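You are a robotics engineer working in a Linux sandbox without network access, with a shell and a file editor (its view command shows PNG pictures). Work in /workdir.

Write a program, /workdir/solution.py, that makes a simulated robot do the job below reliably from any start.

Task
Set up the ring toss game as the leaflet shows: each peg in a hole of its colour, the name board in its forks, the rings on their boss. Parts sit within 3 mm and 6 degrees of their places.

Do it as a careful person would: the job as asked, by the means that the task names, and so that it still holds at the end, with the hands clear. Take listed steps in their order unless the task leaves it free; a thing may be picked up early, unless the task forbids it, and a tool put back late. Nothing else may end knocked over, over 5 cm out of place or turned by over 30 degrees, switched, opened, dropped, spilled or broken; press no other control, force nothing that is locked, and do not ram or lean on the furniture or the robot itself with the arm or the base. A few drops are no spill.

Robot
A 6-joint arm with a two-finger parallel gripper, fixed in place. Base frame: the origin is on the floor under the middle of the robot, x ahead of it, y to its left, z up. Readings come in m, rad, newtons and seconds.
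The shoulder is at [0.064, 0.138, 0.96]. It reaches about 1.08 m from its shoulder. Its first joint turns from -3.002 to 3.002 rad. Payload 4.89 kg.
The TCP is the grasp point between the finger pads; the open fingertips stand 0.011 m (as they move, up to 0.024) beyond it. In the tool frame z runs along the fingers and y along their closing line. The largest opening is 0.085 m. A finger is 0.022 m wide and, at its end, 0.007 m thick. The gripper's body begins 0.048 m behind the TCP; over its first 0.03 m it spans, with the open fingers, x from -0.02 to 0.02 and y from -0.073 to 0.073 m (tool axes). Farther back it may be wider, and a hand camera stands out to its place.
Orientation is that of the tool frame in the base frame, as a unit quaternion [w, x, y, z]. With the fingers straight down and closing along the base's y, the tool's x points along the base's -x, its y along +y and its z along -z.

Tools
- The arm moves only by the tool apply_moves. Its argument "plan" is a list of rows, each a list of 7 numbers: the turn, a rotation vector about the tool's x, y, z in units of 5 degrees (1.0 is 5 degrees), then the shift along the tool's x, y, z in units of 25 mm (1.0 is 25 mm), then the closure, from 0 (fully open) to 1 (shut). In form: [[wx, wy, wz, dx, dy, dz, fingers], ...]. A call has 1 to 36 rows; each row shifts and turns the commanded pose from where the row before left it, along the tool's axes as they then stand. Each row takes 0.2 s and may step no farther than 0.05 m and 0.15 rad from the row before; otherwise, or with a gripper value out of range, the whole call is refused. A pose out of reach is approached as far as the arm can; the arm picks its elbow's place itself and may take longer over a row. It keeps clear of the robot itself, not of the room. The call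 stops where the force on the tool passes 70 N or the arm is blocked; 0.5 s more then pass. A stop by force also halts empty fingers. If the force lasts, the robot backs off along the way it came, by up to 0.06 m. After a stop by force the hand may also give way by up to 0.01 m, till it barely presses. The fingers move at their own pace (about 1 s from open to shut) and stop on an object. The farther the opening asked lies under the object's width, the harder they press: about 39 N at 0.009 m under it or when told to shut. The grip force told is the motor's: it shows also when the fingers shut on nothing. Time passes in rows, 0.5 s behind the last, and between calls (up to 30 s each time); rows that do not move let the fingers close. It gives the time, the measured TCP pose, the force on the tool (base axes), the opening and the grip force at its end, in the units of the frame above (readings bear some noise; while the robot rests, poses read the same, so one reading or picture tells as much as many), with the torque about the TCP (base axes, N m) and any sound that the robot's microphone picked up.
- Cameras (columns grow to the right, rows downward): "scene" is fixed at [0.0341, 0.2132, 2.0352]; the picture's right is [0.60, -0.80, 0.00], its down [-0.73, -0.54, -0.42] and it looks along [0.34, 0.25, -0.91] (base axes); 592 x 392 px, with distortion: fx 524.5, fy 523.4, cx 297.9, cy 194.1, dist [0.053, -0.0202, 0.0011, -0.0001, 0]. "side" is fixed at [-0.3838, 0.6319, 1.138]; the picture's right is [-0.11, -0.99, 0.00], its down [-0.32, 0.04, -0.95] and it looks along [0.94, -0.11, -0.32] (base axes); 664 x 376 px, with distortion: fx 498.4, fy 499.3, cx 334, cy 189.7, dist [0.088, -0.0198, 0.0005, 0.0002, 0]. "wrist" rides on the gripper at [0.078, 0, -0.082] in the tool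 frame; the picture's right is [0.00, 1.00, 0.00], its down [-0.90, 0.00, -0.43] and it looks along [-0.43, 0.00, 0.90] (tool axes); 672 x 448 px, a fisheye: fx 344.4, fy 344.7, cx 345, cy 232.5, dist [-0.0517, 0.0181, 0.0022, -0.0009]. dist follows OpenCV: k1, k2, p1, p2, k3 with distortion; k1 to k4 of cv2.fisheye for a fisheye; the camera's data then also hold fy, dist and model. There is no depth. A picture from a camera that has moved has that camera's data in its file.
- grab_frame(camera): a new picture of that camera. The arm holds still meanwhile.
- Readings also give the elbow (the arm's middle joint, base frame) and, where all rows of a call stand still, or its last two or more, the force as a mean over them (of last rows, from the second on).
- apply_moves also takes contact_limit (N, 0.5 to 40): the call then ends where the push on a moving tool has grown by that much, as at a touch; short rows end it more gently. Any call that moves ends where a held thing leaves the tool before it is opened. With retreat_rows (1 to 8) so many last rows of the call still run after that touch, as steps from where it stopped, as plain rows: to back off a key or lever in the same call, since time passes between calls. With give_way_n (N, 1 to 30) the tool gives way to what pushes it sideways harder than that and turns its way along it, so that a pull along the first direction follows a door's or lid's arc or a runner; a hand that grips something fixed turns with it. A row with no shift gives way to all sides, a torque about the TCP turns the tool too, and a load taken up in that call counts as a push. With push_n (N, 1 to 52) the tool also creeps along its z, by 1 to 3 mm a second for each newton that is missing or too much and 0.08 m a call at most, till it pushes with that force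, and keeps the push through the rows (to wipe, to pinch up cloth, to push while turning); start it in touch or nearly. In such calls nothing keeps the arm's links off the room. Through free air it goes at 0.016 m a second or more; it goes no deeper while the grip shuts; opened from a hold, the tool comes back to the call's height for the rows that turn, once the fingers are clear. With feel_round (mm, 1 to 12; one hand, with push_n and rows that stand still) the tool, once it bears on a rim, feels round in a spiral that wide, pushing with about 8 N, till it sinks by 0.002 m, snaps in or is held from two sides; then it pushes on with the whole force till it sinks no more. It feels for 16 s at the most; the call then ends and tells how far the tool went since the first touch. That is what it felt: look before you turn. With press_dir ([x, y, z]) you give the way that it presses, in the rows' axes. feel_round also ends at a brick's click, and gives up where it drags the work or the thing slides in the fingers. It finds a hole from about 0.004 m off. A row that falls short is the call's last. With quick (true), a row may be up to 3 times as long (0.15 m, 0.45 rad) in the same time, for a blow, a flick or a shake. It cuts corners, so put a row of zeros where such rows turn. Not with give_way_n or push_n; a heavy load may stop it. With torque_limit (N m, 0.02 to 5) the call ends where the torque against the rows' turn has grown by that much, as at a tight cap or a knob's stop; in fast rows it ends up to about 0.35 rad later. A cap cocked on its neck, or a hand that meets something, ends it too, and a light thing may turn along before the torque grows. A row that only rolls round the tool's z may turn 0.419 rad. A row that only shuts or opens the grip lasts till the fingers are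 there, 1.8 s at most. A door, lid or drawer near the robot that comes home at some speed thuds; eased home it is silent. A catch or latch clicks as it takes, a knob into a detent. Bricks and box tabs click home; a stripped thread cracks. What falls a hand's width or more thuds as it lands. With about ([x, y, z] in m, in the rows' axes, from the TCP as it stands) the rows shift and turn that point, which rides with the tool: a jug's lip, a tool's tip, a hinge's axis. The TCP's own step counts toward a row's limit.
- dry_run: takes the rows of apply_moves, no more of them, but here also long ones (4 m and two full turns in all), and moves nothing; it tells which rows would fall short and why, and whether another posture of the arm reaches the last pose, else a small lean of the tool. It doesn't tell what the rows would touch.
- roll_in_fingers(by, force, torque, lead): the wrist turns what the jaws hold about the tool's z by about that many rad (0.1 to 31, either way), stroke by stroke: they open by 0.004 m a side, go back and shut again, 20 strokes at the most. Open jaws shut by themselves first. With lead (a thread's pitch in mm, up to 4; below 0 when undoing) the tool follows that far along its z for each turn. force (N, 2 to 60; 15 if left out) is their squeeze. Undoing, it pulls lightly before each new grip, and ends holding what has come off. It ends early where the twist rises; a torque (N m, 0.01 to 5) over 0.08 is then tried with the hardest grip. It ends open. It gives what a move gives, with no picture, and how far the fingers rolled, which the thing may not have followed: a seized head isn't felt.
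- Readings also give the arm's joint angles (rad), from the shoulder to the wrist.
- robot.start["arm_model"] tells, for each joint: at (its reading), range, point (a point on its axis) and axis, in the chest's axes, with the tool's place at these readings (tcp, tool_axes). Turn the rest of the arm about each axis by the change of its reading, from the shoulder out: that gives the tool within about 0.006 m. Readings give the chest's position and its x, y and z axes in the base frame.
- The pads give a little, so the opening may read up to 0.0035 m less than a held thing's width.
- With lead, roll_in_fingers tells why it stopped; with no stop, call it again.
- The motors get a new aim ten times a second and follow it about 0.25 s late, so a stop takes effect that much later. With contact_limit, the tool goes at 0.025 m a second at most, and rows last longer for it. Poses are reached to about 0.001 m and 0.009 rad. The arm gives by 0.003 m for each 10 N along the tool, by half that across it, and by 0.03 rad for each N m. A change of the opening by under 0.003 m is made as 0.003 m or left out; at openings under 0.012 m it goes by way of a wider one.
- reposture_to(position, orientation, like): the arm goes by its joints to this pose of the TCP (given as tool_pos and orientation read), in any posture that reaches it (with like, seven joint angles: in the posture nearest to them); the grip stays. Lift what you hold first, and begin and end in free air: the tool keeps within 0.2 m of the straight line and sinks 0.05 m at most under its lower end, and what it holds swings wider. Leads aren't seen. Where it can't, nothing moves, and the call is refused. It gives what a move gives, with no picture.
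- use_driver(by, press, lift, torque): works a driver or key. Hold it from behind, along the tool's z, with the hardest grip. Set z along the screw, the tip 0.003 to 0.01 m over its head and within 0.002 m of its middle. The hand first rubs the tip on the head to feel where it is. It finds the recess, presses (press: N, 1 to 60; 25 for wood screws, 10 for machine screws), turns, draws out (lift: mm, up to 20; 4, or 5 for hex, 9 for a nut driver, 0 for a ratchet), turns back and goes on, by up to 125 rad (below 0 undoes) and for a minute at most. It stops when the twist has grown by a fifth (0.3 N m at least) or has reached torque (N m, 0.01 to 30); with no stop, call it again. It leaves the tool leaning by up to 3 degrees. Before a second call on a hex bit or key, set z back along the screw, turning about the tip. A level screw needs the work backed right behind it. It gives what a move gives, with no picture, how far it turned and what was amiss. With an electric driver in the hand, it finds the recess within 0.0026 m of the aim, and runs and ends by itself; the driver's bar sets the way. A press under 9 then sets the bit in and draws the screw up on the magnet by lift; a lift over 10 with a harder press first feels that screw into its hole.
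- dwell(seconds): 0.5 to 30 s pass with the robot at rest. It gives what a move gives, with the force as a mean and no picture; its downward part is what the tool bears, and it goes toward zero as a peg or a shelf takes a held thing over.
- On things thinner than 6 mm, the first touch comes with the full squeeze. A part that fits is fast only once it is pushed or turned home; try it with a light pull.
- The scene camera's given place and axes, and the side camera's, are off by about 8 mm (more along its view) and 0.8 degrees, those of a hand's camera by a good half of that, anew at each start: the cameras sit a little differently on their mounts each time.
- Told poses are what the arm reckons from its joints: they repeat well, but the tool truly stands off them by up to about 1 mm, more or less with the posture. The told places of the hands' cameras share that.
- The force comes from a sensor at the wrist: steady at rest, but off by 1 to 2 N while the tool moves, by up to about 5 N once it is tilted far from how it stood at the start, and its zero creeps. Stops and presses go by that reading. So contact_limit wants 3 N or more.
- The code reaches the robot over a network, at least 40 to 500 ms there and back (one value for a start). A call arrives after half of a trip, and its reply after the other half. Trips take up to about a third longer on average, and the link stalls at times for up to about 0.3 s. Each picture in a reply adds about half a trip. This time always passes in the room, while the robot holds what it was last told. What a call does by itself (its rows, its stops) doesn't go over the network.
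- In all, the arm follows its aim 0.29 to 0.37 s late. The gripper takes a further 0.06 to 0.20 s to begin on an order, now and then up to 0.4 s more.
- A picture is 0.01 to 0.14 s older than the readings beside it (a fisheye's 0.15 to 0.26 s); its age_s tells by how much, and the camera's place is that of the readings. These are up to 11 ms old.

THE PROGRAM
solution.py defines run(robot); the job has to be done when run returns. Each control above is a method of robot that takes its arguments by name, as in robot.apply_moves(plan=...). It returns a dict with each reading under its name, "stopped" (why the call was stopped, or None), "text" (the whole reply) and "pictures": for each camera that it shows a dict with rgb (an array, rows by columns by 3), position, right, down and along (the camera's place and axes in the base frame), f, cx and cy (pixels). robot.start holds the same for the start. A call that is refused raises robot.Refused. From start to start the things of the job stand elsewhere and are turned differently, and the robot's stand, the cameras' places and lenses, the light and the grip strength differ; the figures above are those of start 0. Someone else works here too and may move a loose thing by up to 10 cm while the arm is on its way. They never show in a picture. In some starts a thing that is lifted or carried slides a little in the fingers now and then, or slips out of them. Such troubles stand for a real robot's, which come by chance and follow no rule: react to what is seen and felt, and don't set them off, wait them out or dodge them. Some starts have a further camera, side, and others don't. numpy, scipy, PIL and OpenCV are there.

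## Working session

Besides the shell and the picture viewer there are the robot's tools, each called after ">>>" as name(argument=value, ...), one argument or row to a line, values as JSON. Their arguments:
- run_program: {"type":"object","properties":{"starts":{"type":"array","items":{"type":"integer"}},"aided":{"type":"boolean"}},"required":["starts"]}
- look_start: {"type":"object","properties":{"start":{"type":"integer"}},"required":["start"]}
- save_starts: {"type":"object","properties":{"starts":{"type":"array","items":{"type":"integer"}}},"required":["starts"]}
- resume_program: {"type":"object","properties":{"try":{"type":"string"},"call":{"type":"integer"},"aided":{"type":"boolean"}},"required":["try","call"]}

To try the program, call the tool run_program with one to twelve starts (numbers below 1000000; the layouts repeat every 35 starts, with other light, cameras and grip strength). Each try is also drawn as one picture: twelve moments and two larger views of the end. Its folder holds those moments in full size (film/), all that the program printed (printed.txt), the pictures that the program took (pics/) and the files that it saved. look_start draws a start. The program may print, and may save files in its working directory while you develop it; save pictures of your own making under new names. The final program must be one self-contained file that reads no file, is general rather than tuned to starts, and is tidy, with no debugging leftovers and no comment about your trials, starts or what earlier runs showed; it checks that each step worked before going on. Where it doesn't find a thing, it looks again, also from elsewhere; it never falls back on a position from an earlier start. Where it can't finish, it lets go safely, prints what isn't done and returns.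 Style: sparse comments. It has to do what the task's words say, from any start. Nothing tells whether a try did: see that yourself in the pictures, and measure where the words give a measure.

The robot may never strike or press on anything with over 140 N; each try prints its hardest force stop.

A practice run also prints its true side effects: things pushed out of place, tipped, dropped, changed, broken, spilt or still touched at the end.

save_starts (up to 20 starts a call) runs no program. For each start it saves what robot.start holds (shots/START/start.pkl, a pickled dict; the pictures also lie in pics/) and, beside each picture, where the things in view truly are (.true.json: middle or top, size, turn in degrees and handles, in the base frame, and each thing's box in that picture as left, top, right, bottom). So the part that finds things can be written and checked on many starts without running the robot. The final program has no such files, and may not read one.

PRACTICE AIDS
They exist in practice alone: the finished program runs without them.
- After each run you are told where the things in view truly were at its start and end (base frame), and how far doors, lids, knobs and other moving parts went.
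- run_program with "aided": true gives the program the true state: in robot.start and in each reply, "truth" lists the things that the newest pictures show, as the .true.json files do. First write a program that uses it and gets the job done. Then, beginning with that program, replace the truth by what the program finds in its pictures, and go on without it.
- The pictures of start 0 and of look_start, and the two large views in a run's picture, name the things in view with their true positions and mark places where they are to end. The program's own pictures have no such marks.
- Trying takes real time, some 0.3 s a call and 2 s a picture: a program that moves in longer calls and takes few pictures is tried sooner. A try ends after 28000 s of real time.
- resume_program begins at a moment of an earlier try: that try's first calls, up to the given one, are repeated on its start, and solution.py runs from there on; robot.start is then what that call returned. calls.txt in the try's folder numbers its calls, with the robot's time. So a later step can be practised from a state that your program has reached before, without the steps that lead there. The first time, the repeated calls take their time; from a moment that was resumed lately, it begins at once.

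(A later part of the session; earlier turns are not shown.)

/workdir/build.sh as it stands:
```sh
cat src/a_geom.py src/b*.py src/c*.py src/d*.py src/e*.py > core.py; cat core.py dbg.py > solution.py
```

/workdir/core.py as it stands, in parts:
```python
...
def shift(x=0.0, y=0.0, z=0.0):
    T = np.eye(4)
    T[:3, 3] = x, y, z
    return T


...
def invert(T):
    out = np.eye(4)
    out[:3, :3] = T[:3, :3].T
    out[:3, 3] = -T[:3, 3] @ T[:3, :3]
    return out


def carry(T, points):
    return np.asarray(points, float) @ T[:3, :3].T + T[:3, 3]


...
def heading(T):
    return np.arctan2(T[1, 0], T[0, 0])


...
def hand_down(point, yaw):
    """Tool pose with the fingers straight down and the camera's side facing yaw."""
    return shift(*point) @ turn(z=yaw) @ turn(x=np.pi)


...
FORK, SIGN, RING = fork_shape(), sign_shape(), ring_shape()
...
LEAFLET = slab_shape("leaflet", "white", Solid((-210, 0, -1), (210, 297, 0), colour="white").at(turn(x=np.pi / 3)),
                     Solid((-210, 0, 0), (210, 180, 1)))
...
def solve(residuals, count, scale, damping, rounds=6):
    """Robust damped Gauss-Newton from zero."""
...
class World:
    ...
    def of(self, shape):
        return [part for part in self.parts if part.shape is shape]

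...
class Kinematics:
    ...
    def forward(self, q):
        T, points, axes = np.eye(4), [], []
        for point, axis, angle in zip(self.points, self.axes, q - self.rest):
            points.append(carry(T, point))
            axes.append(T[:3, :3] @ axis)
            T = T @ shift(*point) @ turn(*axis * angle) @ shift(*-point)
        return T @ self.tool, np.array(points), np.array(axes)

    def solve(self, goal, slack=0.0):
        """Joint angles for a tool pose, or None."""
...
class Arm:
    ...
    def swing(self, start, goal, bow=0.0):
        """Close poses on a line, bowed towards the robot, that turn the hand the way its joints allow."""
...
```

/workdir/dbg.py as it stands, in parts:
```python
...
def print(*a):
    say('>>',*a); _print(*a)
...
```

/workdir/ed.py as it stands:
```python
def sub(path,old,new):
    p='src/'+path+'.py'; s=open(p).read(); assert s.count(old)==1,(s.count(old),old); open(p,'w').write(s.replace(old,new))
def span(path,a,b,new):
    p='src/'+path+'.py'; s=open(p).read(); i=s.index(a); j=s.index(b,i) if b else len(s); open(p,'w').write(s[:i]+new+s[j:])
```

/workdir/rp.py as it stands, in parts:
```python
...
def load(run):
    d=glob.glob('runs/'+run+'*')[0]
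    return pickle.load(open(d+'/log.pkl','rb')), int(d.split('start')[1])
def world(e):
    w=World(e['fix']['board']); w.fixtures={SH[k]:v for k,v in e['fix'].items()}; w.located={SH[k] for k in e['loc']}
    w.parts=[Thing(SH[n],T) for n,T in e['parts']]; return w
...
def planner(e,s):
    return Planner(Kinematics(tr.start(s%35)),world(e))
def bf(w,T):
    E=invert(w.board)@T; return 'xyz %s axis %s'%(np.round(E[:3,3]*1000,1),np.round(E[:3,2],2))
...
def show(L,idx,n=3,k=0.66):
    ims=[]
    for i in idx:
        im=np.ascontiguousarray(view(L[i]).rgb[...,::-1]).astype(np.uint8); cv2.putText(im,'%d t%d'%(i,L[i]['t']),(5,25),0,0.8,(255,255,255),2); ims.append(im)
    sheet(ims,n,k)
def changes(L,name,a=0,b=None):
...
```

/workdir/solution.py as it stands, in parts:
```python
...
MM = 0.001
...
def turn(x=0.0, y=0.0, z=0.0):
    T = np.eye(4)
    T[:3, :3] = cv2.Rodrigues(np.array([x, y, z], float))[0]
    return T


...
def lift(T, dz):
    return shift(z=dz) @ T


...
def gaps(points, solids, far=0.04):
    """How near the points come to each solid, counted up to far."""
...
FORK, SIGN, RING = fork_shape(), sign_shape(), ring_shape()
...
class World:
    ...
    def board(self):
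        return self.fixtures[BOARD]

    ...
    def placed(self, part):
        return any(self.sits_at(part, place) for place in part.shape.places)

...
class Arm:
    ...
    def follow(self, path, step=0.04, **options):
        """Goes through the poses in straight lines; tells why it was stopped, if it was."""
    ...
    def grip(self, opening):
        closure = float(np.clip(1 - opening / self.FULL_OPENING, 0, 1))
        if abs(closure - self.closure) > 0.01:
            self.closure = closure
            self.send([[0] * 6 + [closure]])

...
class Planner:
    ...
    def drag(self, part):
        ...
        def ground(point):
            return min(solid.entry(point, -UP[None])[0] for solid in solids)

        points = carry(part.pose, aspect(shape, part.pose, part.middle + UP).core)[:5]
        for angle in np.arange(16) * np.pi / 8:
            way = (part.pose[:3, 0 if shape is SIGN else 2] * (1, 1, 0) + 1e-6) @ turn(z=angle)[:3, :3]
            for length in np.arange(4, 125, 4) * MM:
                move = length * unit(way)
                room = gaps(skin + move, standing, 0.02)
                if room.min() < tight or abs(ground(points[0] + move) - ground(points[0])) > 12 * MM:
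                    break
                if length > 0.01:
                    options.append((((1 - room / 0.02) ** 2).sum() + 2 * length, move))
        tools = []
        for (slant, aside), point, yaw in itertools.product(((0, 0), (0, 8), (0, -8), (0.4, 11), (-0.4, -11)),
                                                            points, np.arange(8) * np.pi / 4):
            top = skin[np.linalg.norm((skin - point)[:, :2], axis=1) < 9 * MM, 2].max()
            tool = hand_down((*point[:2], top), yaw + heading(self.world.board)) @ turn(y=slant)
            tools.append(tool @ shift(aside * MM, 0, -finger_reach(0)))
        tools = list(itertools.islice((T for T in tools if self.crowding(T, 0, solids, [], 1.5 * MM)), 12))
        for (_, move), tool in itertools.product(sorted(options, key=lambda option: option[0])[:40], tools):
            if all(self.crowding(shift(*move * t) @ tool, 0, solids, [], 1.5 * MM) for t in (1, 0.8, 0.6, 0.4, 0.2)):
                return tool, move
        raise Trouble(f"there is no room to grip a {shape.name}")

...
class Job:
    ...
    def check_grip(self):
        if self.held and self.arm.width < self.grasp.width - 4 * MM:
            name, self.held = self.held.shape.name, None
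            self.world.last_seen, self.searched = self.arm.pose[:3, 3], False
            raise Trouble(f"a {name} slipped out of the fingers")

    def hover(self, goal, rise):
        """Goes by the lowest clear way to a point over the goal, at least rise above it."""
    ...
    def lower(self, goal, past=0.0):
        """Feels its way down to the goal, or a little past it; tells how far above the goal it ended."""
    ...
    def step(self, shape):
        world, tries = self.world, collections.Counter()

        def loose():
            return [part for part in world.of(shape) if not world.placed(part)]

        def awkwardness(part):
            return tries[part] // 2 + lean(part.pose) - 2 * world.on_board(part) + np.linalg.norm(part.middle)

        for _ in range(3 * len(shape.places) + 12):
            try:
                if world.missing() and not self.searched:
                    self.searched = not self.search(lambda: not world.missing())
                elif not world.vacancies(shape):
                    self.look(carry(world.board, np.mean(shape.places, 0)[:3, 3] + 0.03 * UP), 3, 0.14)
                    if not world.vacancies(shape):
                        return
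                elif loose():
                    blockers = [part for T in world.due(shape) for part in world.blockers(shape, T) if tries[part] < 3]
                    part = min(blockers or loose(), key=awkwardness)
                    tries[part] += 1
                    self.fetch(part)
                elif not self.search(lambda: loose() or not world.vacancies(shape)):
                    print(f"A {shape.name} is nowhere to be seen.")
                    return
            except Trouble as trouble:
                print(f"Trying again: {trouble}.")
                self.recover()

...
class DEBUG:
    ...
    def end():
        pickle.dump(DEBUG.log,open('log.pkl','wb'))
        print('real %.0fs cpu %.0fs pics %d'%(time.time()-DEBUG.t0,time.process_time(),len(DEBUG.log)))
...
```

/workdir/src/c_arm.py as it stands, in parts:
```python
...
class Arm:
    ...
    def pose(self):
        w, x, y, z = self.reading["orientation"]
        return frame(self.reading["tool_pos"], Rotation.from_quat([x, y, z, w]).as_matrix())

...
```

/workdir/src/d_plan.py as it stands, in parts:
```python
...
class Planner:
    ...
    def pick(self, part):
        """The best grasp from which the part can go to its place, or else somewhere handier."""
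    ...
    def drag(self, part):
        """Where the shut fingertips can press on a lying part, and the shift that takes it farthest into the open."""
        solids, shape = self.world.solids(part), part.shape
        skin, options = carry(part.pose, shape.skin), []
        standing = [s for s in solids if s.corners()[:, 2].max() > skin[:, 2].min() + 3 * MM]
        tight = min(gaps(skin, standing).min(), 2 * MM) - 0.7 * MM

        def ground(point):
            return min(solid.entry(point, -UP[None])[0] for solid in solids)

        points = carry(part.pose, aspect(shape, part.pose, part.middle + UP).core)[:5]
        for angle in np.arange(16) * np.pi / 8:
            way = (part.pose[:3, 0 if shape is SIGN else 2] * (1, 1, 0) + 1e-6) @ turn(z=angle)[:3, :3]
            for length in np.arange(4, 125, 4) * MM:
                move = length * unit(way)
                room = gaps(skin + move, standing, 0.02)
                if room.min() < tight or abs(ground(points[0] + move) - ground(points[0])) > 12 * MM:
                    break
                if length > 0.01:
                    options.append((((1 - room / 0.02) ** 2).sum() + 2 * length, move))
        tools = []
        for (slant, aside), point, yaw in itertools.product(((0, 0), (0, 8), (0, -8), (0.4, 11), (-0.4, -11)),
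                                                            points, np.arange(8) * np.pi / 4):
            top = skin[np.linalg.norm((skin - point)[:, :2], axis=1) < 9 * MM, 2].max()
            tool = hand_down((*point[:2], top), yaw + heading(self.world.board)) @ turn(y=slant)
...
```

View /workdir/v/a.png

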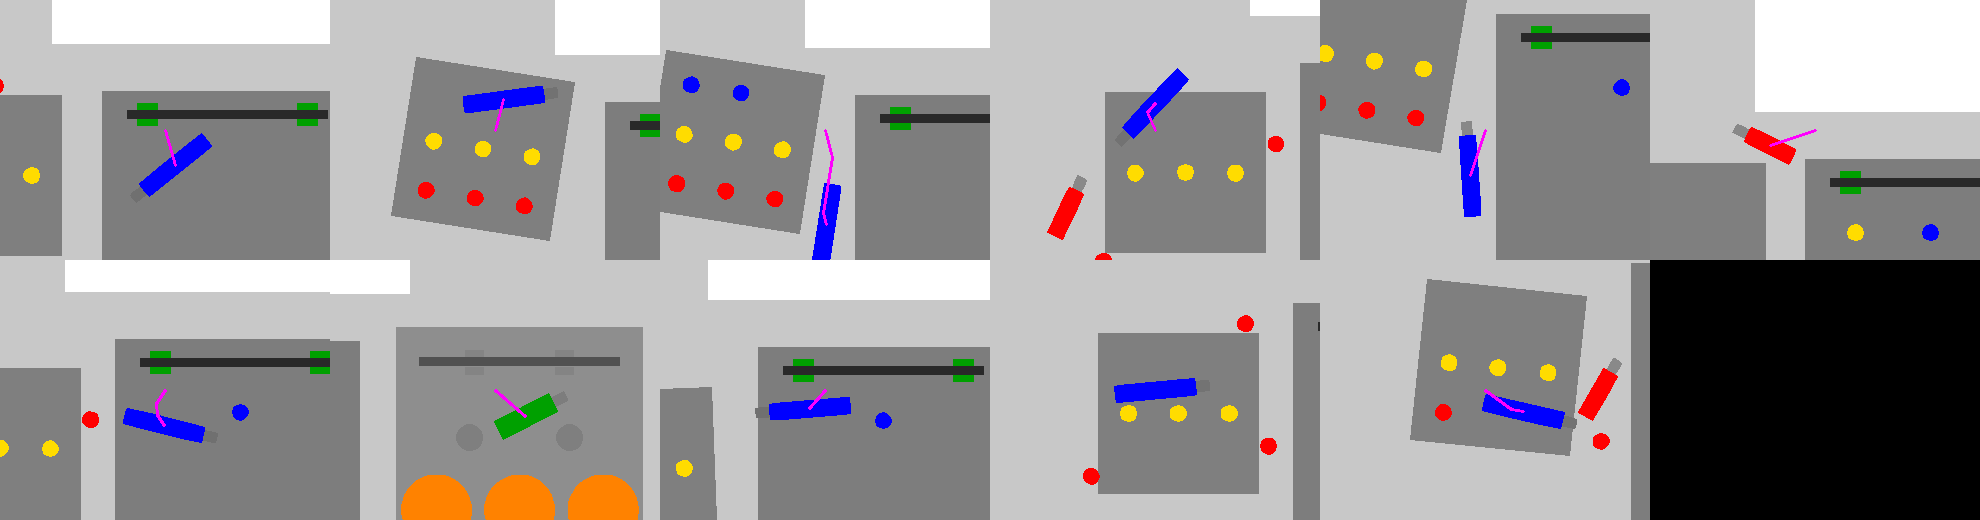

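```bash
cd /workdir && export OMP_NUM_THREADS=1 && cat > e15.py <<'E'
from ed import *
sub('d_plan','room = gaps(skin + move, standing, 0.02)','room = gaps(skin + move, standing, 0.04)')
sub('d_plan','options.append((((1 - room / 0.02) ** 2).sum() + 2 * length, move))','options.append((((1 - room / 0.04) ** 2).sum() + length, move))')
sub('d_plan','key=lambda option: option[0])[:40], tools)','key=lambda option: option[0])[:80], tools)')
sub('e_job','''                    tries[part] += 1
''','''                    tries[part] += 1
                    if tries[part] > 8:
                        return
''')
E
python e15.py; sh build.sh; (timeout 570 python t45.py 0 > d0.txt 2>&1 & timeout 570 python t45.py 1 > d1.txt 2>&1; wait); cat d0.txt d1.txt | cut -c1-200; cat drop.py >> solution.py && echo "COLLECT=False" >> solution.py
```

```text
32 blue peg [[-97.0, 96.0], [-103.0, 40.0]] OK 24s
28 blue peg [[-270.0, 107.0], [-214.0, 139.0]] OK 20s
28 blue peg [[-190.0, 100.0], [-181.0, 61.0]] OK 27s
14 blue peg [[-305.0, 68.0], [-321.0, 104.0]] OK 22s
28 blue peg [[-171.0, 19.0], [-211.0, -98.0]] OK 2s
32 red peg [[-150.0, 164.0], [-207.0, 145.0]] OK 18s
14 blue peg [[-110.0, 84.0], [-101.0, 24.0]] OK 4s
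16 fork [[296.0, 86.0], [214.0, 44.0]] OK 1s
5 blue peg [[-93.0, 92.0], [-126.0, 53.0]] OK 26s
16 blue peg [[-298.0, 48.0]] there is no room to grip a blue peg 4s
11 blue peg [[-306.0, 8.0], [-270.0, -50.0]] OK 2s
```

>>> run_program(
  starts=[31,18,33,29],
  aided=true,
)

```text
start 31: the program ran to its end; ended at 386 s after 139 calls; force stops 0; side effects: none; picture: runs/020_start31/film.png
truly, at the start (base frame, m): ring toss board middle [0.389, 0.599, 0.754], turned -48.0 degrees; yellow peg middle [0.254, 0.785, 0.768], turned -45.0 degrees; blue peg middle [0.29, 0.82, 0.775], turned -45.0 degrees; red peg middle [0.238, 0.691, 0.746], turned 53.0 degrees; red peg middle [0.282, 0.734, 0.744], turned 112.0 degrees; yellow peg middle [0.219, 0.82, 0.768], turned -45.0 degrees; blue peg middle [0.254, 0.856, 0.775], turned -45.0 degrees; blue peg middle [0.219, 0.891, 0.775], turned -45.0 degrees; red peg middle [0.184, 0.785, 0.76], turned 63.0 degrees; yellow peg middle [0.184, 0.856, 0.768], turned -45.0 degrees; green fork post middle [0.578, 0.487, 0.739], turned -168.0 degrees; green fork post middle [0.686, 0.375, 0.766], turned -45.0 degrees; name board middle [0.703, 0.463, 0.758], turned -45.0 degrees; orange ring middle [0.54, 0.417, 0.734], turned -45.0 degrees; orange ring middle [0.599, 0.359, 0.734], turned -45.0 degrees; orange ring middle [0.658, 0.3, 0.734], turned -45.0 degrees
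truly, at the end (base frame, m): ring toss board middle [0.389, 0.599, 0.754], turned -48.0 degrees; yellow peg middle [0.254, 0.785, 0.768], turned -45.0 degrees; blue peg middle [0.29, 0.82, 0.775], turned -45.0 degrees; red peg middle [0.238, 0.691, 0.746], turned 53.0 degrees; red peg middle [0.282, 0.734, 0.744], turned 112.0 degrees; yellow peg middle [0.219, 0.82, 0.768], turned -45.0 degrees; blue peg middle [0.254, 0.856, 0.775], turned -45.0 degrees; blue peg middle [0.219, 0.891, 0.775], turned -45.0 degrees; red peg middle [0.184, 0.785, 0.76], turned 63.0 degrees; yellow peg middle [0.184, 0.856, 0.768], turned -45.0 degrees; green fork post middle [0.396, 0.76, 0.767], turned 132.0 degrees; green fork post middle [0.502, 0.641, 0.767], turned -48.0 degrees; name board middle [0.449, 0.701, 0.798], turned -48.0 degrees; orange ring middle [0.54, 0.417, 0.734], turned -45.0 degrees; orange ring middle [0.599, 0.359, 0.734], turned -45.0 degrees; orange ring middle [0.658, 0.3, 0.734], turned -45.0 degrees
Trying again: a name board slipped out of the fingers.
real 383s cpu 35s pics 50

start 18: the program ran to its end; ended at 375 s after 136 calls; force stops 0; side effects: none; picture: runs/020_start18/film.png
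truly, at the start (base frame, m): ring toss board middle [0.367, 0.566, 0.754], turned -44.0 degrees; yellow peg middle [0.219, 0.75, 0.768], turned -45.0 degrees; blue peg middle [0.254, 0.785, 0.775], turned -45.0 degrees; red peg middle [0.238, 0.686, 0.742], turned -128.0 degrees; red peg middle [0.284, 0.759, 0.752], turned -30.0 degrees; yellow peg middle [0.184, 0.785, 0.768], turned -45.0 degrees; blue peg middle [0.219, 0.82, 0.775], turned -45.0 degrees; blue peg middle [0.184, 0.856, 0.775], turned -45.0 degrees; red peg middle [0.113, 0.697, 0.728], turned 125.0 degrees; yellow peg middle [0.148, 0.82, 0.768], turned -45.0 degrees; green fork post middle [0.562, 0.438, 0.765], turned 108.0 degrees; green fork post middle [0.65, 0.34, 0.766], turned -45.0 degrees; name board middle [0.668, 0.428, 0.758], turned -45.0 degrees; orange ring middle [0.505, 0.382, 0.734], turned -45.0 degrees; orange ring middle [0.564, 0.323, 0.734], turned -45.0 degrees; orange ring middle [0.622, 0.265, 0.734], turned -45.0 degrees
truly, at the end (base frame, m): ring toss board middle [0.367, 0.566, 0.754], turned -44.0 degrees; yellow peg middle [0.219, 0.75, 0.768], turned -45.0 degrees; blue peg middle [0.254, 0.785, 0.775], turned -45.0 degrees; red peg middle [0.238, 0.686, 0.742], turned -128.0 degrees; red peg middle [0.284, 0.759, 0.752], turned -30.0 degrees; yellow peg middle [0.184, 0.785, 0.768], turned -45.0 degrees; blue peg middle [0.219, 0.82, 0.775], turned -45.0 degrees; blue peg middle [0.184, 0.856, 0.775], turned -45.0 degrees; red peg middle [0.113, 0.697, 0.728], turned 125.0 degrees; yellow peg middle [0.148, 0.82, 0.768], turned -45.0 degrees; green fork post middle [0.476, 0.616, 0.767], turned 136.0 degrees; green fork post middle [0.36, 0.726,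 0.767], turned -44.0 degrees; name board middle [0.419, 0.671, 0.798], turned -44.0 degrees; orange ring middle [0.505, 0.382, 0.734], turned -45.0 degrees; orange ring middle [0.564, 0.323, 0.734], turned -45.0 degrees; orange ring middle [0.622, 0.265, 0.734], turned -45.0 degrees
Trying again: a name board slipped out of the fingers.
real 383s cpu 40s pics 50

start 33: the program ran to its end; ended at 592 s after 213 calls; force stops 0; side effects: none; picture: runs/020_start33/film.png
truly, at the start (base frame, m): ring toss board middle [0.392, 0.6, 0.754], turned -47.0 degrees; yellow peg middle [0.254, 0.785, 0.768], turned -45.0 degrees; blue peg middle [0.29, 0.82, 0.775], turned -45.0 degrees; red peg middle [0.178, 0.701, 0.728], turned 136.0 degrees; red peg middle [0.141, 0.908, 0.728], turned 41.0 degrees; yellow peg middle [0.219, 0.82, 0.768], turned -45.0 degrees; blue peg middle [0.254, 0.856, 0.775], turned -45.0 degrees; blue peg middle [0.219, 0.891, 0.775], turned -45.0 degrees; red peg middle [0.089, 0.787, 0.728], turned -49.0 degrees; yellow peg middle [0.184, 0.856, 0.768], turned -45.0 degrees; green fork post middle [0.597, 0.484, 0.765], turned 47.0 degrees; green fork post middle [0.686, 0.375, 0.766], turned -45.0 degrees; name board middle [0.703, 0.463, 0.758], turned -45.0 degrees; orange ring middle [0.54, 0.417, 0.734], turned -45.0 degrees; orange ring middle [0.599, 0.359, 0.734], turned -45.0 degrees; orange ring middle [0.658, 0.3, 0.734], turned -45.0 degrees
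truly, at the end (base frame, m): ring toss board middle [0.392, 0.6, 0.754], turned -47.0 degrees; yellow peg middle [0.254, 0.785, 0.768], turned -45.0 degrees; blue peg middle [0.29, 0.82, 0.775], turned -45.0 degrees; red peg middle [0.178, 0.701, 0.728], turned 136.0 degrees; red peg middle [0.141, 0.908, 0.728], turned 41.0 degrees; yellow peg middle [0.219, 0.82, 0.768], turned -45.0 degrees; blue peg middle [0.254, 0.856, 0.775], turned -45.0 degrees; blue peg middle [0.219, 0.891, 0.775], turned -45.0 degrees; red peg middle [0.089, 0.787, 0.728], turned -49.0 degrees; yellow peg middle [0.184, 0.856, 0.768], turned -45.0 degrees; green fork post middle [0.395, 0.761, 0.767], turned 136.0 degrees; green fork post middle [0.505, 0.644, 0.767], turned -46.0 degrees; name board middle [0.585, 0.658, 0.724], turned -46.0 degrees; orange ring middle [0.54, 0.417, 0.734], turned -45.0 degrees; orange ring middle [0.599, 0.359, 0.734], turned -45.0 degrees; orange ring middle [0.658, 0.3, 0.734], turned -45.0 degrees
Trying again: a name board slipped out of the fingers.
Trying again: there is no room to grip a name board.
Trying again: there is no room to grip a name board.
Trying again: there is no room to grip a name board.
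Trying again: there is no room to grip a name board.
Trying again: there is no room to grip a name board.
real 589s cpu 73s pics 74

start 29: the program ran to its end; ended at 392 s after 144 calls; force stops 0; side effects: none; picture: runs/020_start29/film.png
truly, at the start (base frame, m): ring toss board middle [0.502, 0.562, 0.754], turned -43.0 degrees; yellow peg middle [0.36, 0.75, 0.768], turned -45.0 degrees; blue peg middle [0.396, 0.785, 0.775], turned -45.0 degrees; red peg middle [0.247, 0.834, 0.752], turned -118.0 degrees; red peg middle [0.415, 0.723, 0.743], turned 18.0 degrees; yellow peg middle [0.325, 0.785, 0.768], turned -45.0 degrees; blue peg middle [0.36, 0.82, 0.775], turned -45.0 degrees; blue peg middle [0.325, 0.856, 0.775], turned -45.0 degrees; red peg middle [0.331, 0.906, 0.752], turned 106.0 degrees; yellow peg middle [0.29, 0.82, 0.768], turned -45.0 degrees; green fork post middle [0.68, 0.44, 0.739], turned 97.0 degrees; green fork post middle [0.792, 0.34, 0.766], turned -45.0 degrees; name board middle [0.81, 0.428, 0.758], turned -45.0 degrees; orange ring middle [0.644, 0.379, 0.734], turned -44.0 degrees; orange ring middle [0.705, 0.323, 0.734], turned -45.0 degrees; orange ring middle [0.764, 0.265, 0.734], turned -45.0 degrees
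truly, at the end (base frame, m): ring toss board middle [0.502, 0.562, 0.754], turned -43.0 degrees; yellow peg middle [0.36, 0.75, 0.768], turned -45.0 degrees; blue peg middle [0.396, 0.785, 0.775], turned -45.0 degrees; red peg middle [0.247, 0.834, 0.752], turned -118.0 degrees; red peg middle [0.415, 0.723, 0.743], turned 18.0 degrees; yellow peg middle [0.325, 0.785, 0.768], turned -45.0 degrees; blue peg middle [0.36, 0.82, 0.775], turned -45.0 degrees; blue peg middle [0.325, 0.856, 0.775], turned -45.0 degrees; red peg middle [0.331, 0.906, 0.752], turned 106.0 degrees; yellow peg middle [0.29, 0.82, 0.768], turned -45.0 degrees; green fork post middle [0.496, 0.723, 0.767], turned -43.0 degrees; green fork post middle [0.612, 0.613, 0.767], turned -43.0 degrees; name board middle [0.554, 0.668, 0.798], turned -43.0 degrees; orange ring middle [0.644, 0.379, 0.734], turned -44.0 degrees; orange ring middle [0.705, 0.323, 0.734], turned -45.0 degrees; orange ring middle [0.764, 0.265, 0.734], turned -45.0 degrees
Trying again: a name board slipped out of the fingers.
real 388s cpu 39s pics 52
```

```bash
cd /workdir && for s in 31 18 33 29; do echo == $s; grep -A40 DROPPED runs/020_start$s/trace.txt | grep -v confirm | cut -c1-170 | head -24; done; grep -h load runs/020_*/trace.txt | awk '{printf "%s ",$4}'
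```

```text
== 31
289 #37 DROPPED at 0.06 [265.4 139.9 122.9]
289 #37 >> Trying again: a name board slipped out of the fingers.
310 #41 search [2 1 3 3 3 3]
327 #43 take name board 8.0 24.0 0.00 0.00 0 0.17
353 #45   load 0.60
355 #46 put place 0.00 0.10
367 #47   touch place -0.21
385 #50 >> real 383s cpu 35s pics 50
== 18
267 #35 DROPPED at 0.57 [104.8 110.0 150.3]
267 #35 >> Trying again: a name board slipped out of the fingers.
285 #39 search [2 1 3 3 3 3]
316 #43 take name board 8.0 24.0 7.2 7.2 0 0.15
341 #45   load 0.72
343 #46 put place 0.06 0.11
354 #47   touch place -0.74
373 #50 >> real 383s cpu 40s pics 50
== 33
273 #35 DROPPED at 0.56 [104.3 120.3 151.4]
273 #35 >> Trying again: a name board slipped out of the fingers.
290 #39 search [2 1 3 3 3 3]
319 #43 drag name board [-45.6 115.3 0.00]
338 #44   pressed -0.89 [1.20 -0.20 0.90]
348 #44   dragged [0.80 -3.5 5.3]
377 #48 drag name board [-41.5 104.0 0.00]
393 #49   pressed -1.34 [1.00 0.40 1.10]
403 #49   dragged [1.10 -2.20 3.7]
432 #53 >> Trying again: there is no room to grip a name board.
463 #57 >> Trying again: there is no room to grip a name board.
495 #61 drag name board [-20.8 52.0 0.00]
514 #62   pressed -1.22 [1.10 0.40 1.20]
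519 #62   dragged [1.90 -2.00 4.8]
548 #66 >> Trying again: there is no room to grip a name board.
570 #70 >> Trying again: there is no room to grip a name board.
591 #74 >> Trying again: there is no room to grip a name board.
591 #74 >> real 589s cpu 73s pics 74
== 29
290 #37 DROPPED at 0.78 [35.4 111.5 176.0]
290 #37 >> Trying again: a name board slipped out of the fingers.
309 #41 search [2 1 3 3 3 3]
335 #45 take name board 8.0 24.0 23.3 8.4 0 0.17
361 #47   load 0.39
362 #48 put place 14.8 0.18
373 #49   touch place -0.20
390 #52 >> real 388s cpu 39s pics 52
0.45 0.48 1.12 0.72 0.48 0.48 0.57 0.39 0.76 0.83 1.65 0.60 0.55 0.55 1.29 
```

View /workdir/runs/020_start33/film.png

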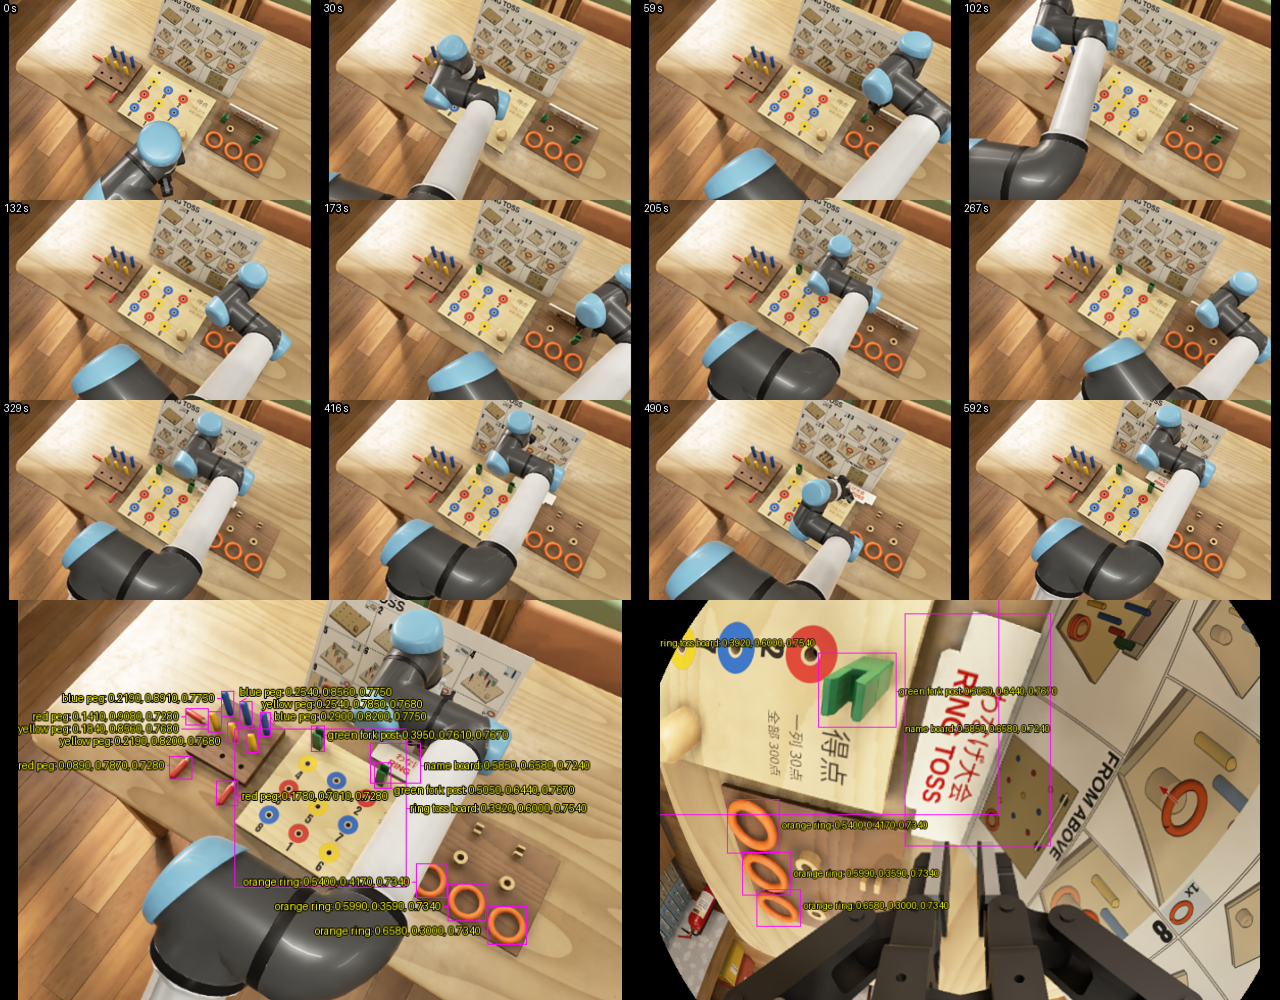

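```bash
cd /workdir && export OMP_NUM_THREADS=1 && cat > t46.py <<'E'
from rp import *
L,s=load('020_start33')
changes(L,'name board')
for i in (40,43,48,53,61,66):
    w=world(L[i]); print(i,[bf(w,p.pose@shift(z=0.03))+' %.0f'%np.degrees(heading(invert(w.board)@p.pose)) for p in w.of(SIGN)],bf(w,w.fixtures[LEAFLET]),bf(w,L[i]['tool']))
show(L,[39,40,41,42,43,45,48,50,51,61,63,64],4,0.5)
E
python t46.py
```

```text
0 6 name board [((312, 127, 60), 0)]
1 14 name board [((307, 134, 43), 0)]
7 46 name board [((312, 133, 37), 0)]
34 268 name board [((313, 134, 71), 0)]
35 277 name board [((136, 153, 18), 121)]
44 361 name board [((131, 158, 16), 118)]
49 415 name board [((124, 167, 8), 90)]
62 530 name board [((89, 180, 3), 90)]
40 ['xyz [136.3 153.   18. ] axis [-0.01  0.86 -0.51] 1'] xyz [ -7.8 184.1  -2.6] axis [-0.02  0.    1.  ] xyz [136.6 159.6 142.3] axis [ 0.04  0.2  -0.98]
43 ['xyz [136.6 153.   18.5] axis [-0.01  0.85 -0.52] 1'] xyz [ -7.8 184.1  -2.6] axis [-0.02  0.    1.  ] xyz [ 46.3 144.9 141. ] axis [-0.  0. -1.]
48 ['xyz [131.2 157.3  17.3] axis [-0.02  0.88 -0.47] 1'] xyz [ -7.8 184.1  -2.6] axis [-0.02  0.    1.  ] xyz [ 41.6 148.2 140.9] axis [ 0.    0.01 -1.  ]
53 ['xyz [123.7 167.8   8.8] axis [-0.02  1.   -0.02] 1'] xyz [ -7.8 184.1  -2.6] axis [-0.02  0.    1.  ] xyz [140.5 190.9 187.3] axis [-0.14 -0.15 -0.98]
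61 ['xyz [124.  168.    8.9] axis [-0.02  1.   -0.  ] 1'] xyz [ -7.8 184.1  -2.6] axis [-0.02  0.    1.  ] xyz [123. 158. 141.] axis [-0.  0. -1.]
66 ['xyz [ 90.2 180.6   3.7] axis [-0.01  1.   -0.02] 0'] xyz [ -7.8 184.1  -2.6] axis [-0.02  0.    1.  ] xyz [ 95.7 182.  145.9] axis [-0.15  0.14 -0.98]
```

View /workdir/v/a.png

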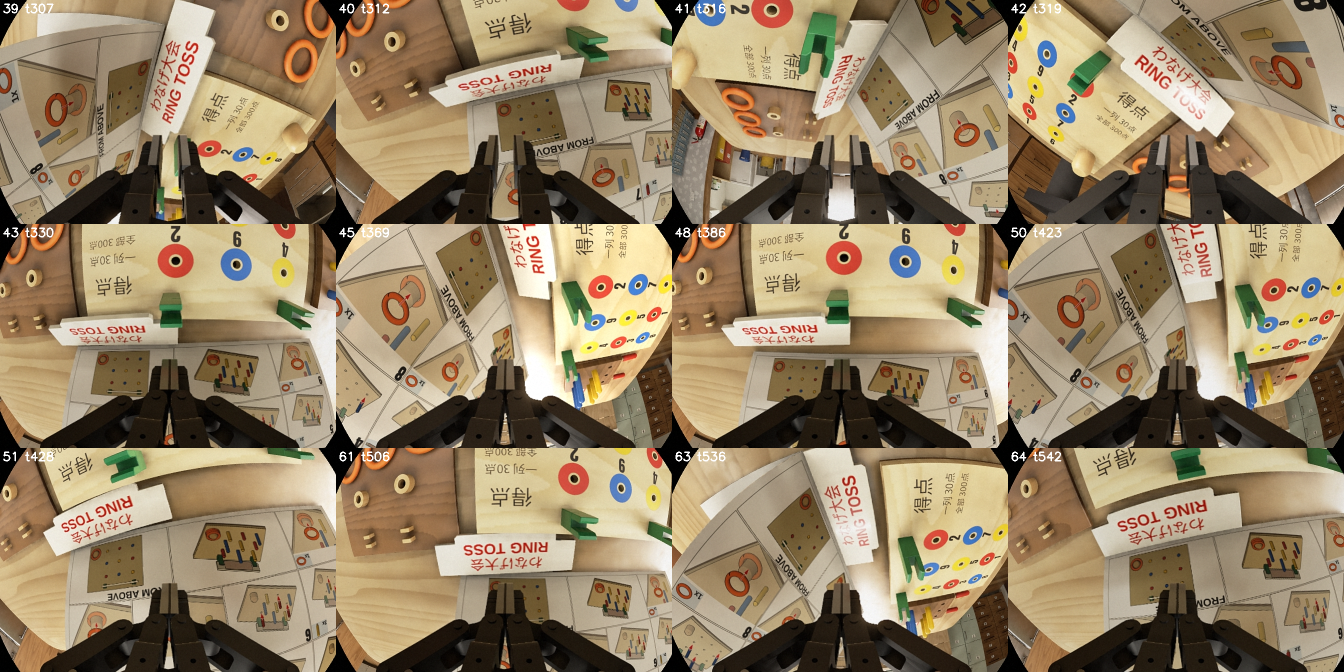

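```bash
cd /workdir && export OMP_NUM_THREADS=1 && grep -n "tight" src/d_plan.py && cat > e16.py <<'E'
from ed import *
sub('d_plan','tight = min(gaps(skin, standing).min(), 2 * MM) - 0.7 * MM','tight = np.minimum(gaps(skin, standing), 2 * MM) - 0.7 * MM')
sub('d_plan','if room.min() < tight or','if (room < tight).any() or')
E
python e16.py; sh build.sh; cat > t47.py <<'E'
from rp import *
import time
for run,i in (('020_start33',43),('020_start33',53),('017_start31',45),('016_start17',52)):
    L,s=load(run); P=planner(L[i],s); w=P.world
    part=[p for p in w.of(FORK)+w.of(SIGN) if not w.placed(p)][0]; print(run,i,part.shape.name,bf(w,part.pose@shift(z=.03)))
    try:
        for _ in range(2):
            tool,m=P.drag(part); print('  drag',bf(w,tool),(m@w.board[:3,:3]*1000).round()); part.pose=shift(*m)@part.pose
            if P.pick(part): print('  OK'); break
    except Trouble as e: print('  ',e)
E
python t47.py
cat > drop2.py <<'E'


class Done(Exception): pass
DROP=dict(n=0)
_put=Job.put
def put(self):
    if self.held.shape is SIGN and not DROP['n']:
        DROP['n']=1; w=self.world
        T=w.board@shift(-0.03,0.01,0.035)@turn(x=0.7)
        self.hover(T@self.grasp.pose,0.03); self.lower(T@self.grasp.pose); self.arm.grip(0.05)
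        self.move_=self.arm.follow([self.arm.aim@shift(z=-0.05)],0.01); self.arm.follow([lift(self.arm.aim,0.05)],0.01); self.arm.grip(0); self.check_grip()
    return _put(self)
Job.put=put
_step=Job.step
def step(self,shape):
    if shape not in (FORK,SIGN): raise Done
    return _step(self,shape)
Job.step=step
_run2=_run
def run(robot):
    try: _run2(robot)
    except Done: DEBUG.end()
    except Exception:
        DEBUG.end(); raise
E
cat drop2.py >> solution.py
```

```text
87:        """How tight it is for the hand to come down to this pose and shut, and the best opening for that."""
183:        tight = min(gaps(skin, standing).min(), 2 * MM) - 0.7 * MM
194:                if room.min() < tight or abs(ground(points[0] + move) - ground(points[0])) > 12 * MM:
020_start33 43 name board xyz [136.6 153.   18.5] axis [-0.01  0.85 -0.52]
  drag xyz [136.7 146.5  56.7] axis [-0. -0. -1.] [48.  1.  0.]
  drag xyz [184.7 147.3  56.7] axis [-0. -0. -1.] [-52.  -1.   0.]
020_start33 53 name board xyz [123.7 167.8   8.8] axis [-0.02  1.   -0.02]
   there is no room to grip a name board
017_start31 45 name board xyz [163.9 143.3  24.2] axis [-0.27 -0.86  0.43]
  drag xyz [166.6 153.7  51.6] axis [-0. -0. -1.] [107.  63.   0.]
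  drag xyz [264.5 189.6  65.5] axis [-0. -0. -1.] [69. 41.  0.]
016_start17 52 fork xyz [246.2  97.2  21.5] axis [-1.    0.08  0.  ]
  drag xyz [236.3  98.   55.8] axis [ 0. -0. -1.] [-15. -29.   0.]
  OK
```

>>> run_program(
  starts=[5,11],
  aided=true,
)

```text
start 5: the program ran to its end; ended at 353 s after 140 calls; force stops 0; side effects: none; picture: runs/021_start5/film.png
truly, at the start (base frame, m): ring toss board middle [0.297, 0.569, 0.754], turned -47.0 degrees; yellow peg middle [0.148, 0.75, 0.768], turned -45.0 degrees; blue peg middle [0.184, 0.785, 0.775], turned -45.0 degrees; red peg middle [0.129, 0.897, 0.752], turned 63.0 degrees; red peg middle [0.078, 0.75, 0.76], turned -45.0 degrees; yellow peg middle [0.113, 0.785, 0.768], turned -45.0 degrees; blue peg middle [0.148, 0.82, 0.775], turned -45.0 degrees; blue peg middle [0.113, 0.856, 0.775], turned -45.0 degrees; red peg middle [0.102, 0.67, 0.752], turned 8.0 degrees; yellow peg middle [0.078, 0.82, 0.768], turned -45.0 degrees; green fork post middle [0.509, 0.41, 0.766], turned -45.0 degrees; green fork post middle [0.58, 0.339, 0.766], turned -45.0 degrees; name board middle [0.598, 0.428, 0.758], turned -45.0 degrees; orange ring middle [0.434, 0.382, 0.734], turned -45.0 degrees; orange ring middle [0.493, 0.323, 0.734], turned -45.0 degrees; orange ring middle [0.552, 0.264, 0.734], turned -45.0 degrees
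truly, at the end (base frame, m): ring toss board middle [0.297, 0.569, 0.754], turned -47.0 degrees; yellow peg middle [0.148, 0.75, 0.768], turned -45.0 degrees; blue peg middle [0.184, 0.785, 0.775], turned -45.0 degrees; red peg middle [0.129, 0.897, 0.752], turned 63.0 degrees; red peg middle [0.078, 0.75, 0.76], turned -45.0 degrees; yellow peg middle [0.113, 0.785, 0.768], turned -45.0 degrees; blue peg middle [0.148, 0.82, 0.775], turned -45.0 degrees; blue peg middle [0.113, 0.856, 0.775], turned -45.0 degrees; red peg middle [0.102, 0.67, 0.752], turned 8.0 degrees; yellow peg middle [0.078, 0.82, 0.768], turned -45.0 degrees; green fork post middle [0.409, 0.612, 0.767], turned -47.0 degrees; green fork post middle [0.3, 0.729, 0.767], turned -47.0 degrees; name board middle [0.215, 0.54, 0.748], turned 133.0 degrees; orange ring middle [0.434, 0.382, 0.734], turned -45.0 degrees; orange ring middle [0.493, 0.323, 0.734], turned -45.0 degrees; orange ring middle [0.552, 0.264, 0.734], turned -45.0 degrees
Trying again: a name board slipped out of the fingers.
Stopping: it found no way there; nothing moved.
Not done: name board, blue peg, yellow peg, red peg, ring.
real 330s cpu 36s pics 45

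start 11: the program ran to its end; ended at 384 s after 139 calls; force stops 0; side effects: none; picture: runs/021_start11/film.png
truly, at the start (base frame, m): ring toss board middle [0.502, 0.573, 0.754], turned -45.0 degrees; yellow peg middle [0.348, 0.763, 0.768], turned -51.0 degrees; blue peg middle [0.387, 0.794, 0.775], turned -51.0 degrees; red peg middle [0.337, 0.677, 0.752], turned 46.0 degrees; red peg middle [0.375, 0.714, 0.728], turned -9.0 degrees; yellow peg middle [0.316, 0.802, 0.768], turned -51.0 degrees; blue peg middle [0.355, 0.833, 0.775], turned -51.0 degrees; blue peg middle [0.323, 0.872, 0.775], turned -51.0 degrees; red peg middle [0.246, 0.809, 0.76], turned -51.0 degrees; yellow peg middle [0.285, 0.84, 0.768], turned -51.0 degrees; green fork post middle [0.691, 0.424, 0.765], turned -111.0 degrees; green fork post middle [0.792, 0.34, 0.766], turned -45.0 degrees; name board middle [0.81, 0.428, 0.758], turned -45.0 degrees; orange ring middle [0.646, 0.382, 0.734], turned -45.0 degrees; orange ring middle [0.705, 0.323, 0.734], turned -45.0 degrees; orange ring middle [0.764, 0.265, 0.734], turned -45.0 degrees
truly, at the end (base frame, m): ring toss board middle [0.502, 0.573, 0.754], turned -45.0 degrees; yellow peg middle [0.348, 0.763, 0.768], turned -51.0 degrees; blue peg middle [0.387, 0.794, 0.775], turned -51.0 degrees; red peg middle [0.337, 0.677, 0.752], turned 46.0 degrees; red peg middle [0.375, 0.714, 0.728], turned -9.0 degrees; yellow peg middle [0.316, 0.802, 0.768], turned -51.0 degrees; blue peg middle [0.355, 0.833, 0.775], turned -51.0 degrees; blue peg middle [0.323, 0.872, 0.775], turned -51.0 degrees; red peg middle [0.246, 0.809, 0.76], turned -51.0 degrees; yellow peg middle [0.285, 0.84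, 0.768], turned -51.0 degrees; green fork post middle [0.613, 0.619, 0.767], turned -45.0 degrees; green fork post middle [0.5, 0.733, 0.767], turned -45.0 degrees; name board middle [0.421, 0.541, 0.748], turned 135.0 degrees; orange ring middle [0.646, 0.382, 0.734], turned -45.0 degrees; orange ring middle [0.705, 0.323, 0.734], turned -45.0 degrees; orange ring middle [0.764, 0.265, 0.734], turned -45.0 degrees
Trying again: a name board slipped out of the fingers.
Stopping: it found no way there; nothing moved.
Not done: name board, blue peg, yellow peg, red peg, ring.
real 356s cpu 37s pics 45
```

```bash
cd /workdir && for s in 5 11; do tail -8 runs/021_start$s/trace.txt | cut -c1-150; tail -14 runs/021_start$s/calls.txt | tr '\n' ';'; echo; done; grep -n "reposture" -A9 src/c_arm.py | head -30
```

```text
307 #42 take name board 60.0 76.0 90.0 0.10 2.22 0.40
320 #43   confirm 265 0.92
327 #44   confirm 400 0.78
331 #44   load 0.08
331 #45 put slots 90.0 5.5
338 #45 >> Stopping: it found no way there; nothing moved.
352 #45 >> Not done: name board, blue peg, yellow peg, red peg, ring.
352 #45 >> real 330s cpu 36s pics 45
126 321.6 s apply_moves;127 327.5 s apply_moves;128 327.5 s grab_frame;129 329.6 s apply_moves;130 331.5 s apply_moves;131 331.6 s grab_frame;132 335.8 s apply_moves;133 338.0 s reposture_to;134 343.7 s apply_moves;135 345.0 s apply_moves;136 347.5 s apply_moves;137 348.8 s apply_moves;138 350.8 s apply_moves;139 352.9 s apply_moves;
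330 #42 take name board 60.0 76.0 90.2 0.20 1.54 0.91
344 #43   confirm 264 0.91
353 #44   confirm 400 0.78
358 #44   load 0.85
358 #45 put slots 90.0 5.5
365 #45 >> Stopping: it found no way there; nothing moved.
383 #45 >> Not done: name board, blue peg, yellow peg, red peg, ring.
383 #45 >> real 356s cpu 37s pics 45
125 353.3 s apply_moves;126 353.7 s grab_frame;127 356.3 s apply_moves;128 358.5 s apply_moves;129 358.8 s grab_frame;130 363.5 s apply_moves;131 365.8 s reposture_to;132 371.9 s apply_moves;133 373.5 s apply_moves;134 376.2 s apply_moves;135 377.5 s apply_moves;136 378.9 s apply_moves;137 381.3 s apply_moves;138 383.6 s apply_moves;
132:    def reposture(self, goal):
133-        like = np.array(self.reading["joint angles"], float)
134-        for q in np.linspace(like[self.model.joints], self.model.solve(goal, slack=0.2), 4)[1:]:
135-            like[self.model.joints], T = q, self.model.forward(q)[0]
136-            orientation = np.roll(Rotation.from_matrix(T[:3, :3]).as_quat(), 1)
137:            self.reading = self.robot.reposture_to(position=T[:3, 3].tolist(), orientation=orientation.tolist(),
138-                                                   like=like.tolist())
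139-            self.resync()
140-
141-    def grip(self, opening):
142-        closure = float(np.clip(1 - opening / self.FULL_OPENING, 0, 1))
143-        if abs(closure - self.closure) > 0.01:
144-            self.closure = closure
145-            self.send([[0] * 6 + [closure]])
146-
```

```bash
cd /workdir && sh build.sh && cp core.py solution.py && cat >> solution.py <<'E'

def run(robot):
    arm=Arm(robot); m=arm.model
    board=shift(0.297,0.569,0.72)@turn(z=np.radians(-47))
    down = hand_down(carry(board, (-0.035, -0.05, 0.3)), heading(board) - np.pi / 2)
    arm.follow(arm.swing(arm.aim,down))
    def go(q,like=True):
        l=np.array(arm.reading["joint angles"],float); l[m.joints]=q; T=m.forward(np.array(q,float))[0]
        o=np.roll(Rotation.from_matrix(T[:3,:3]).as_quat(),1)
        try:
            arm.reading=robot.reposture_to(position=T[:3,3].tolist(),orientation=o.tolist(),**({'like':l.tolist()} if like else {}))
            print('ok ',np.round(q,2),'->',np.round(np.array(arm.reading['joint angles'])[m.joints],2),arm.reading['stopped'])
        except robot.Refused as e: print('NO ',np.round(q,2),e)
    a=np.array(arm.reading['joint angles'])[m.joints]; print(a)
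    for sg in (1,-1):
        level=board@shift(-0.035,0.03,0.3)@turn(x=-np.pi/2)@turn(z=(sg<0)*np.pi); b=m.solve(level,0.2); print(b)
    b=m.solve(board@shift(-0.035,0.03,0.3)@turn(x=-np.pi/2),0.2)
    for t in (0.2,0.35,0.4,0.5,0.6,0.667,0.8,1.0): go(a+t*(b-a))
    for t in (0.667,0.333,0): go(a+t*(b-a))
    for q4 in (1.8,0.6,0.0):
        for q5 in (0.8,0.3,-0.3,-0.8,0.8):
            q=a.copy(); q[3]=q4; q[4]=q5; go(q)
E
```

```text
(no output)
```

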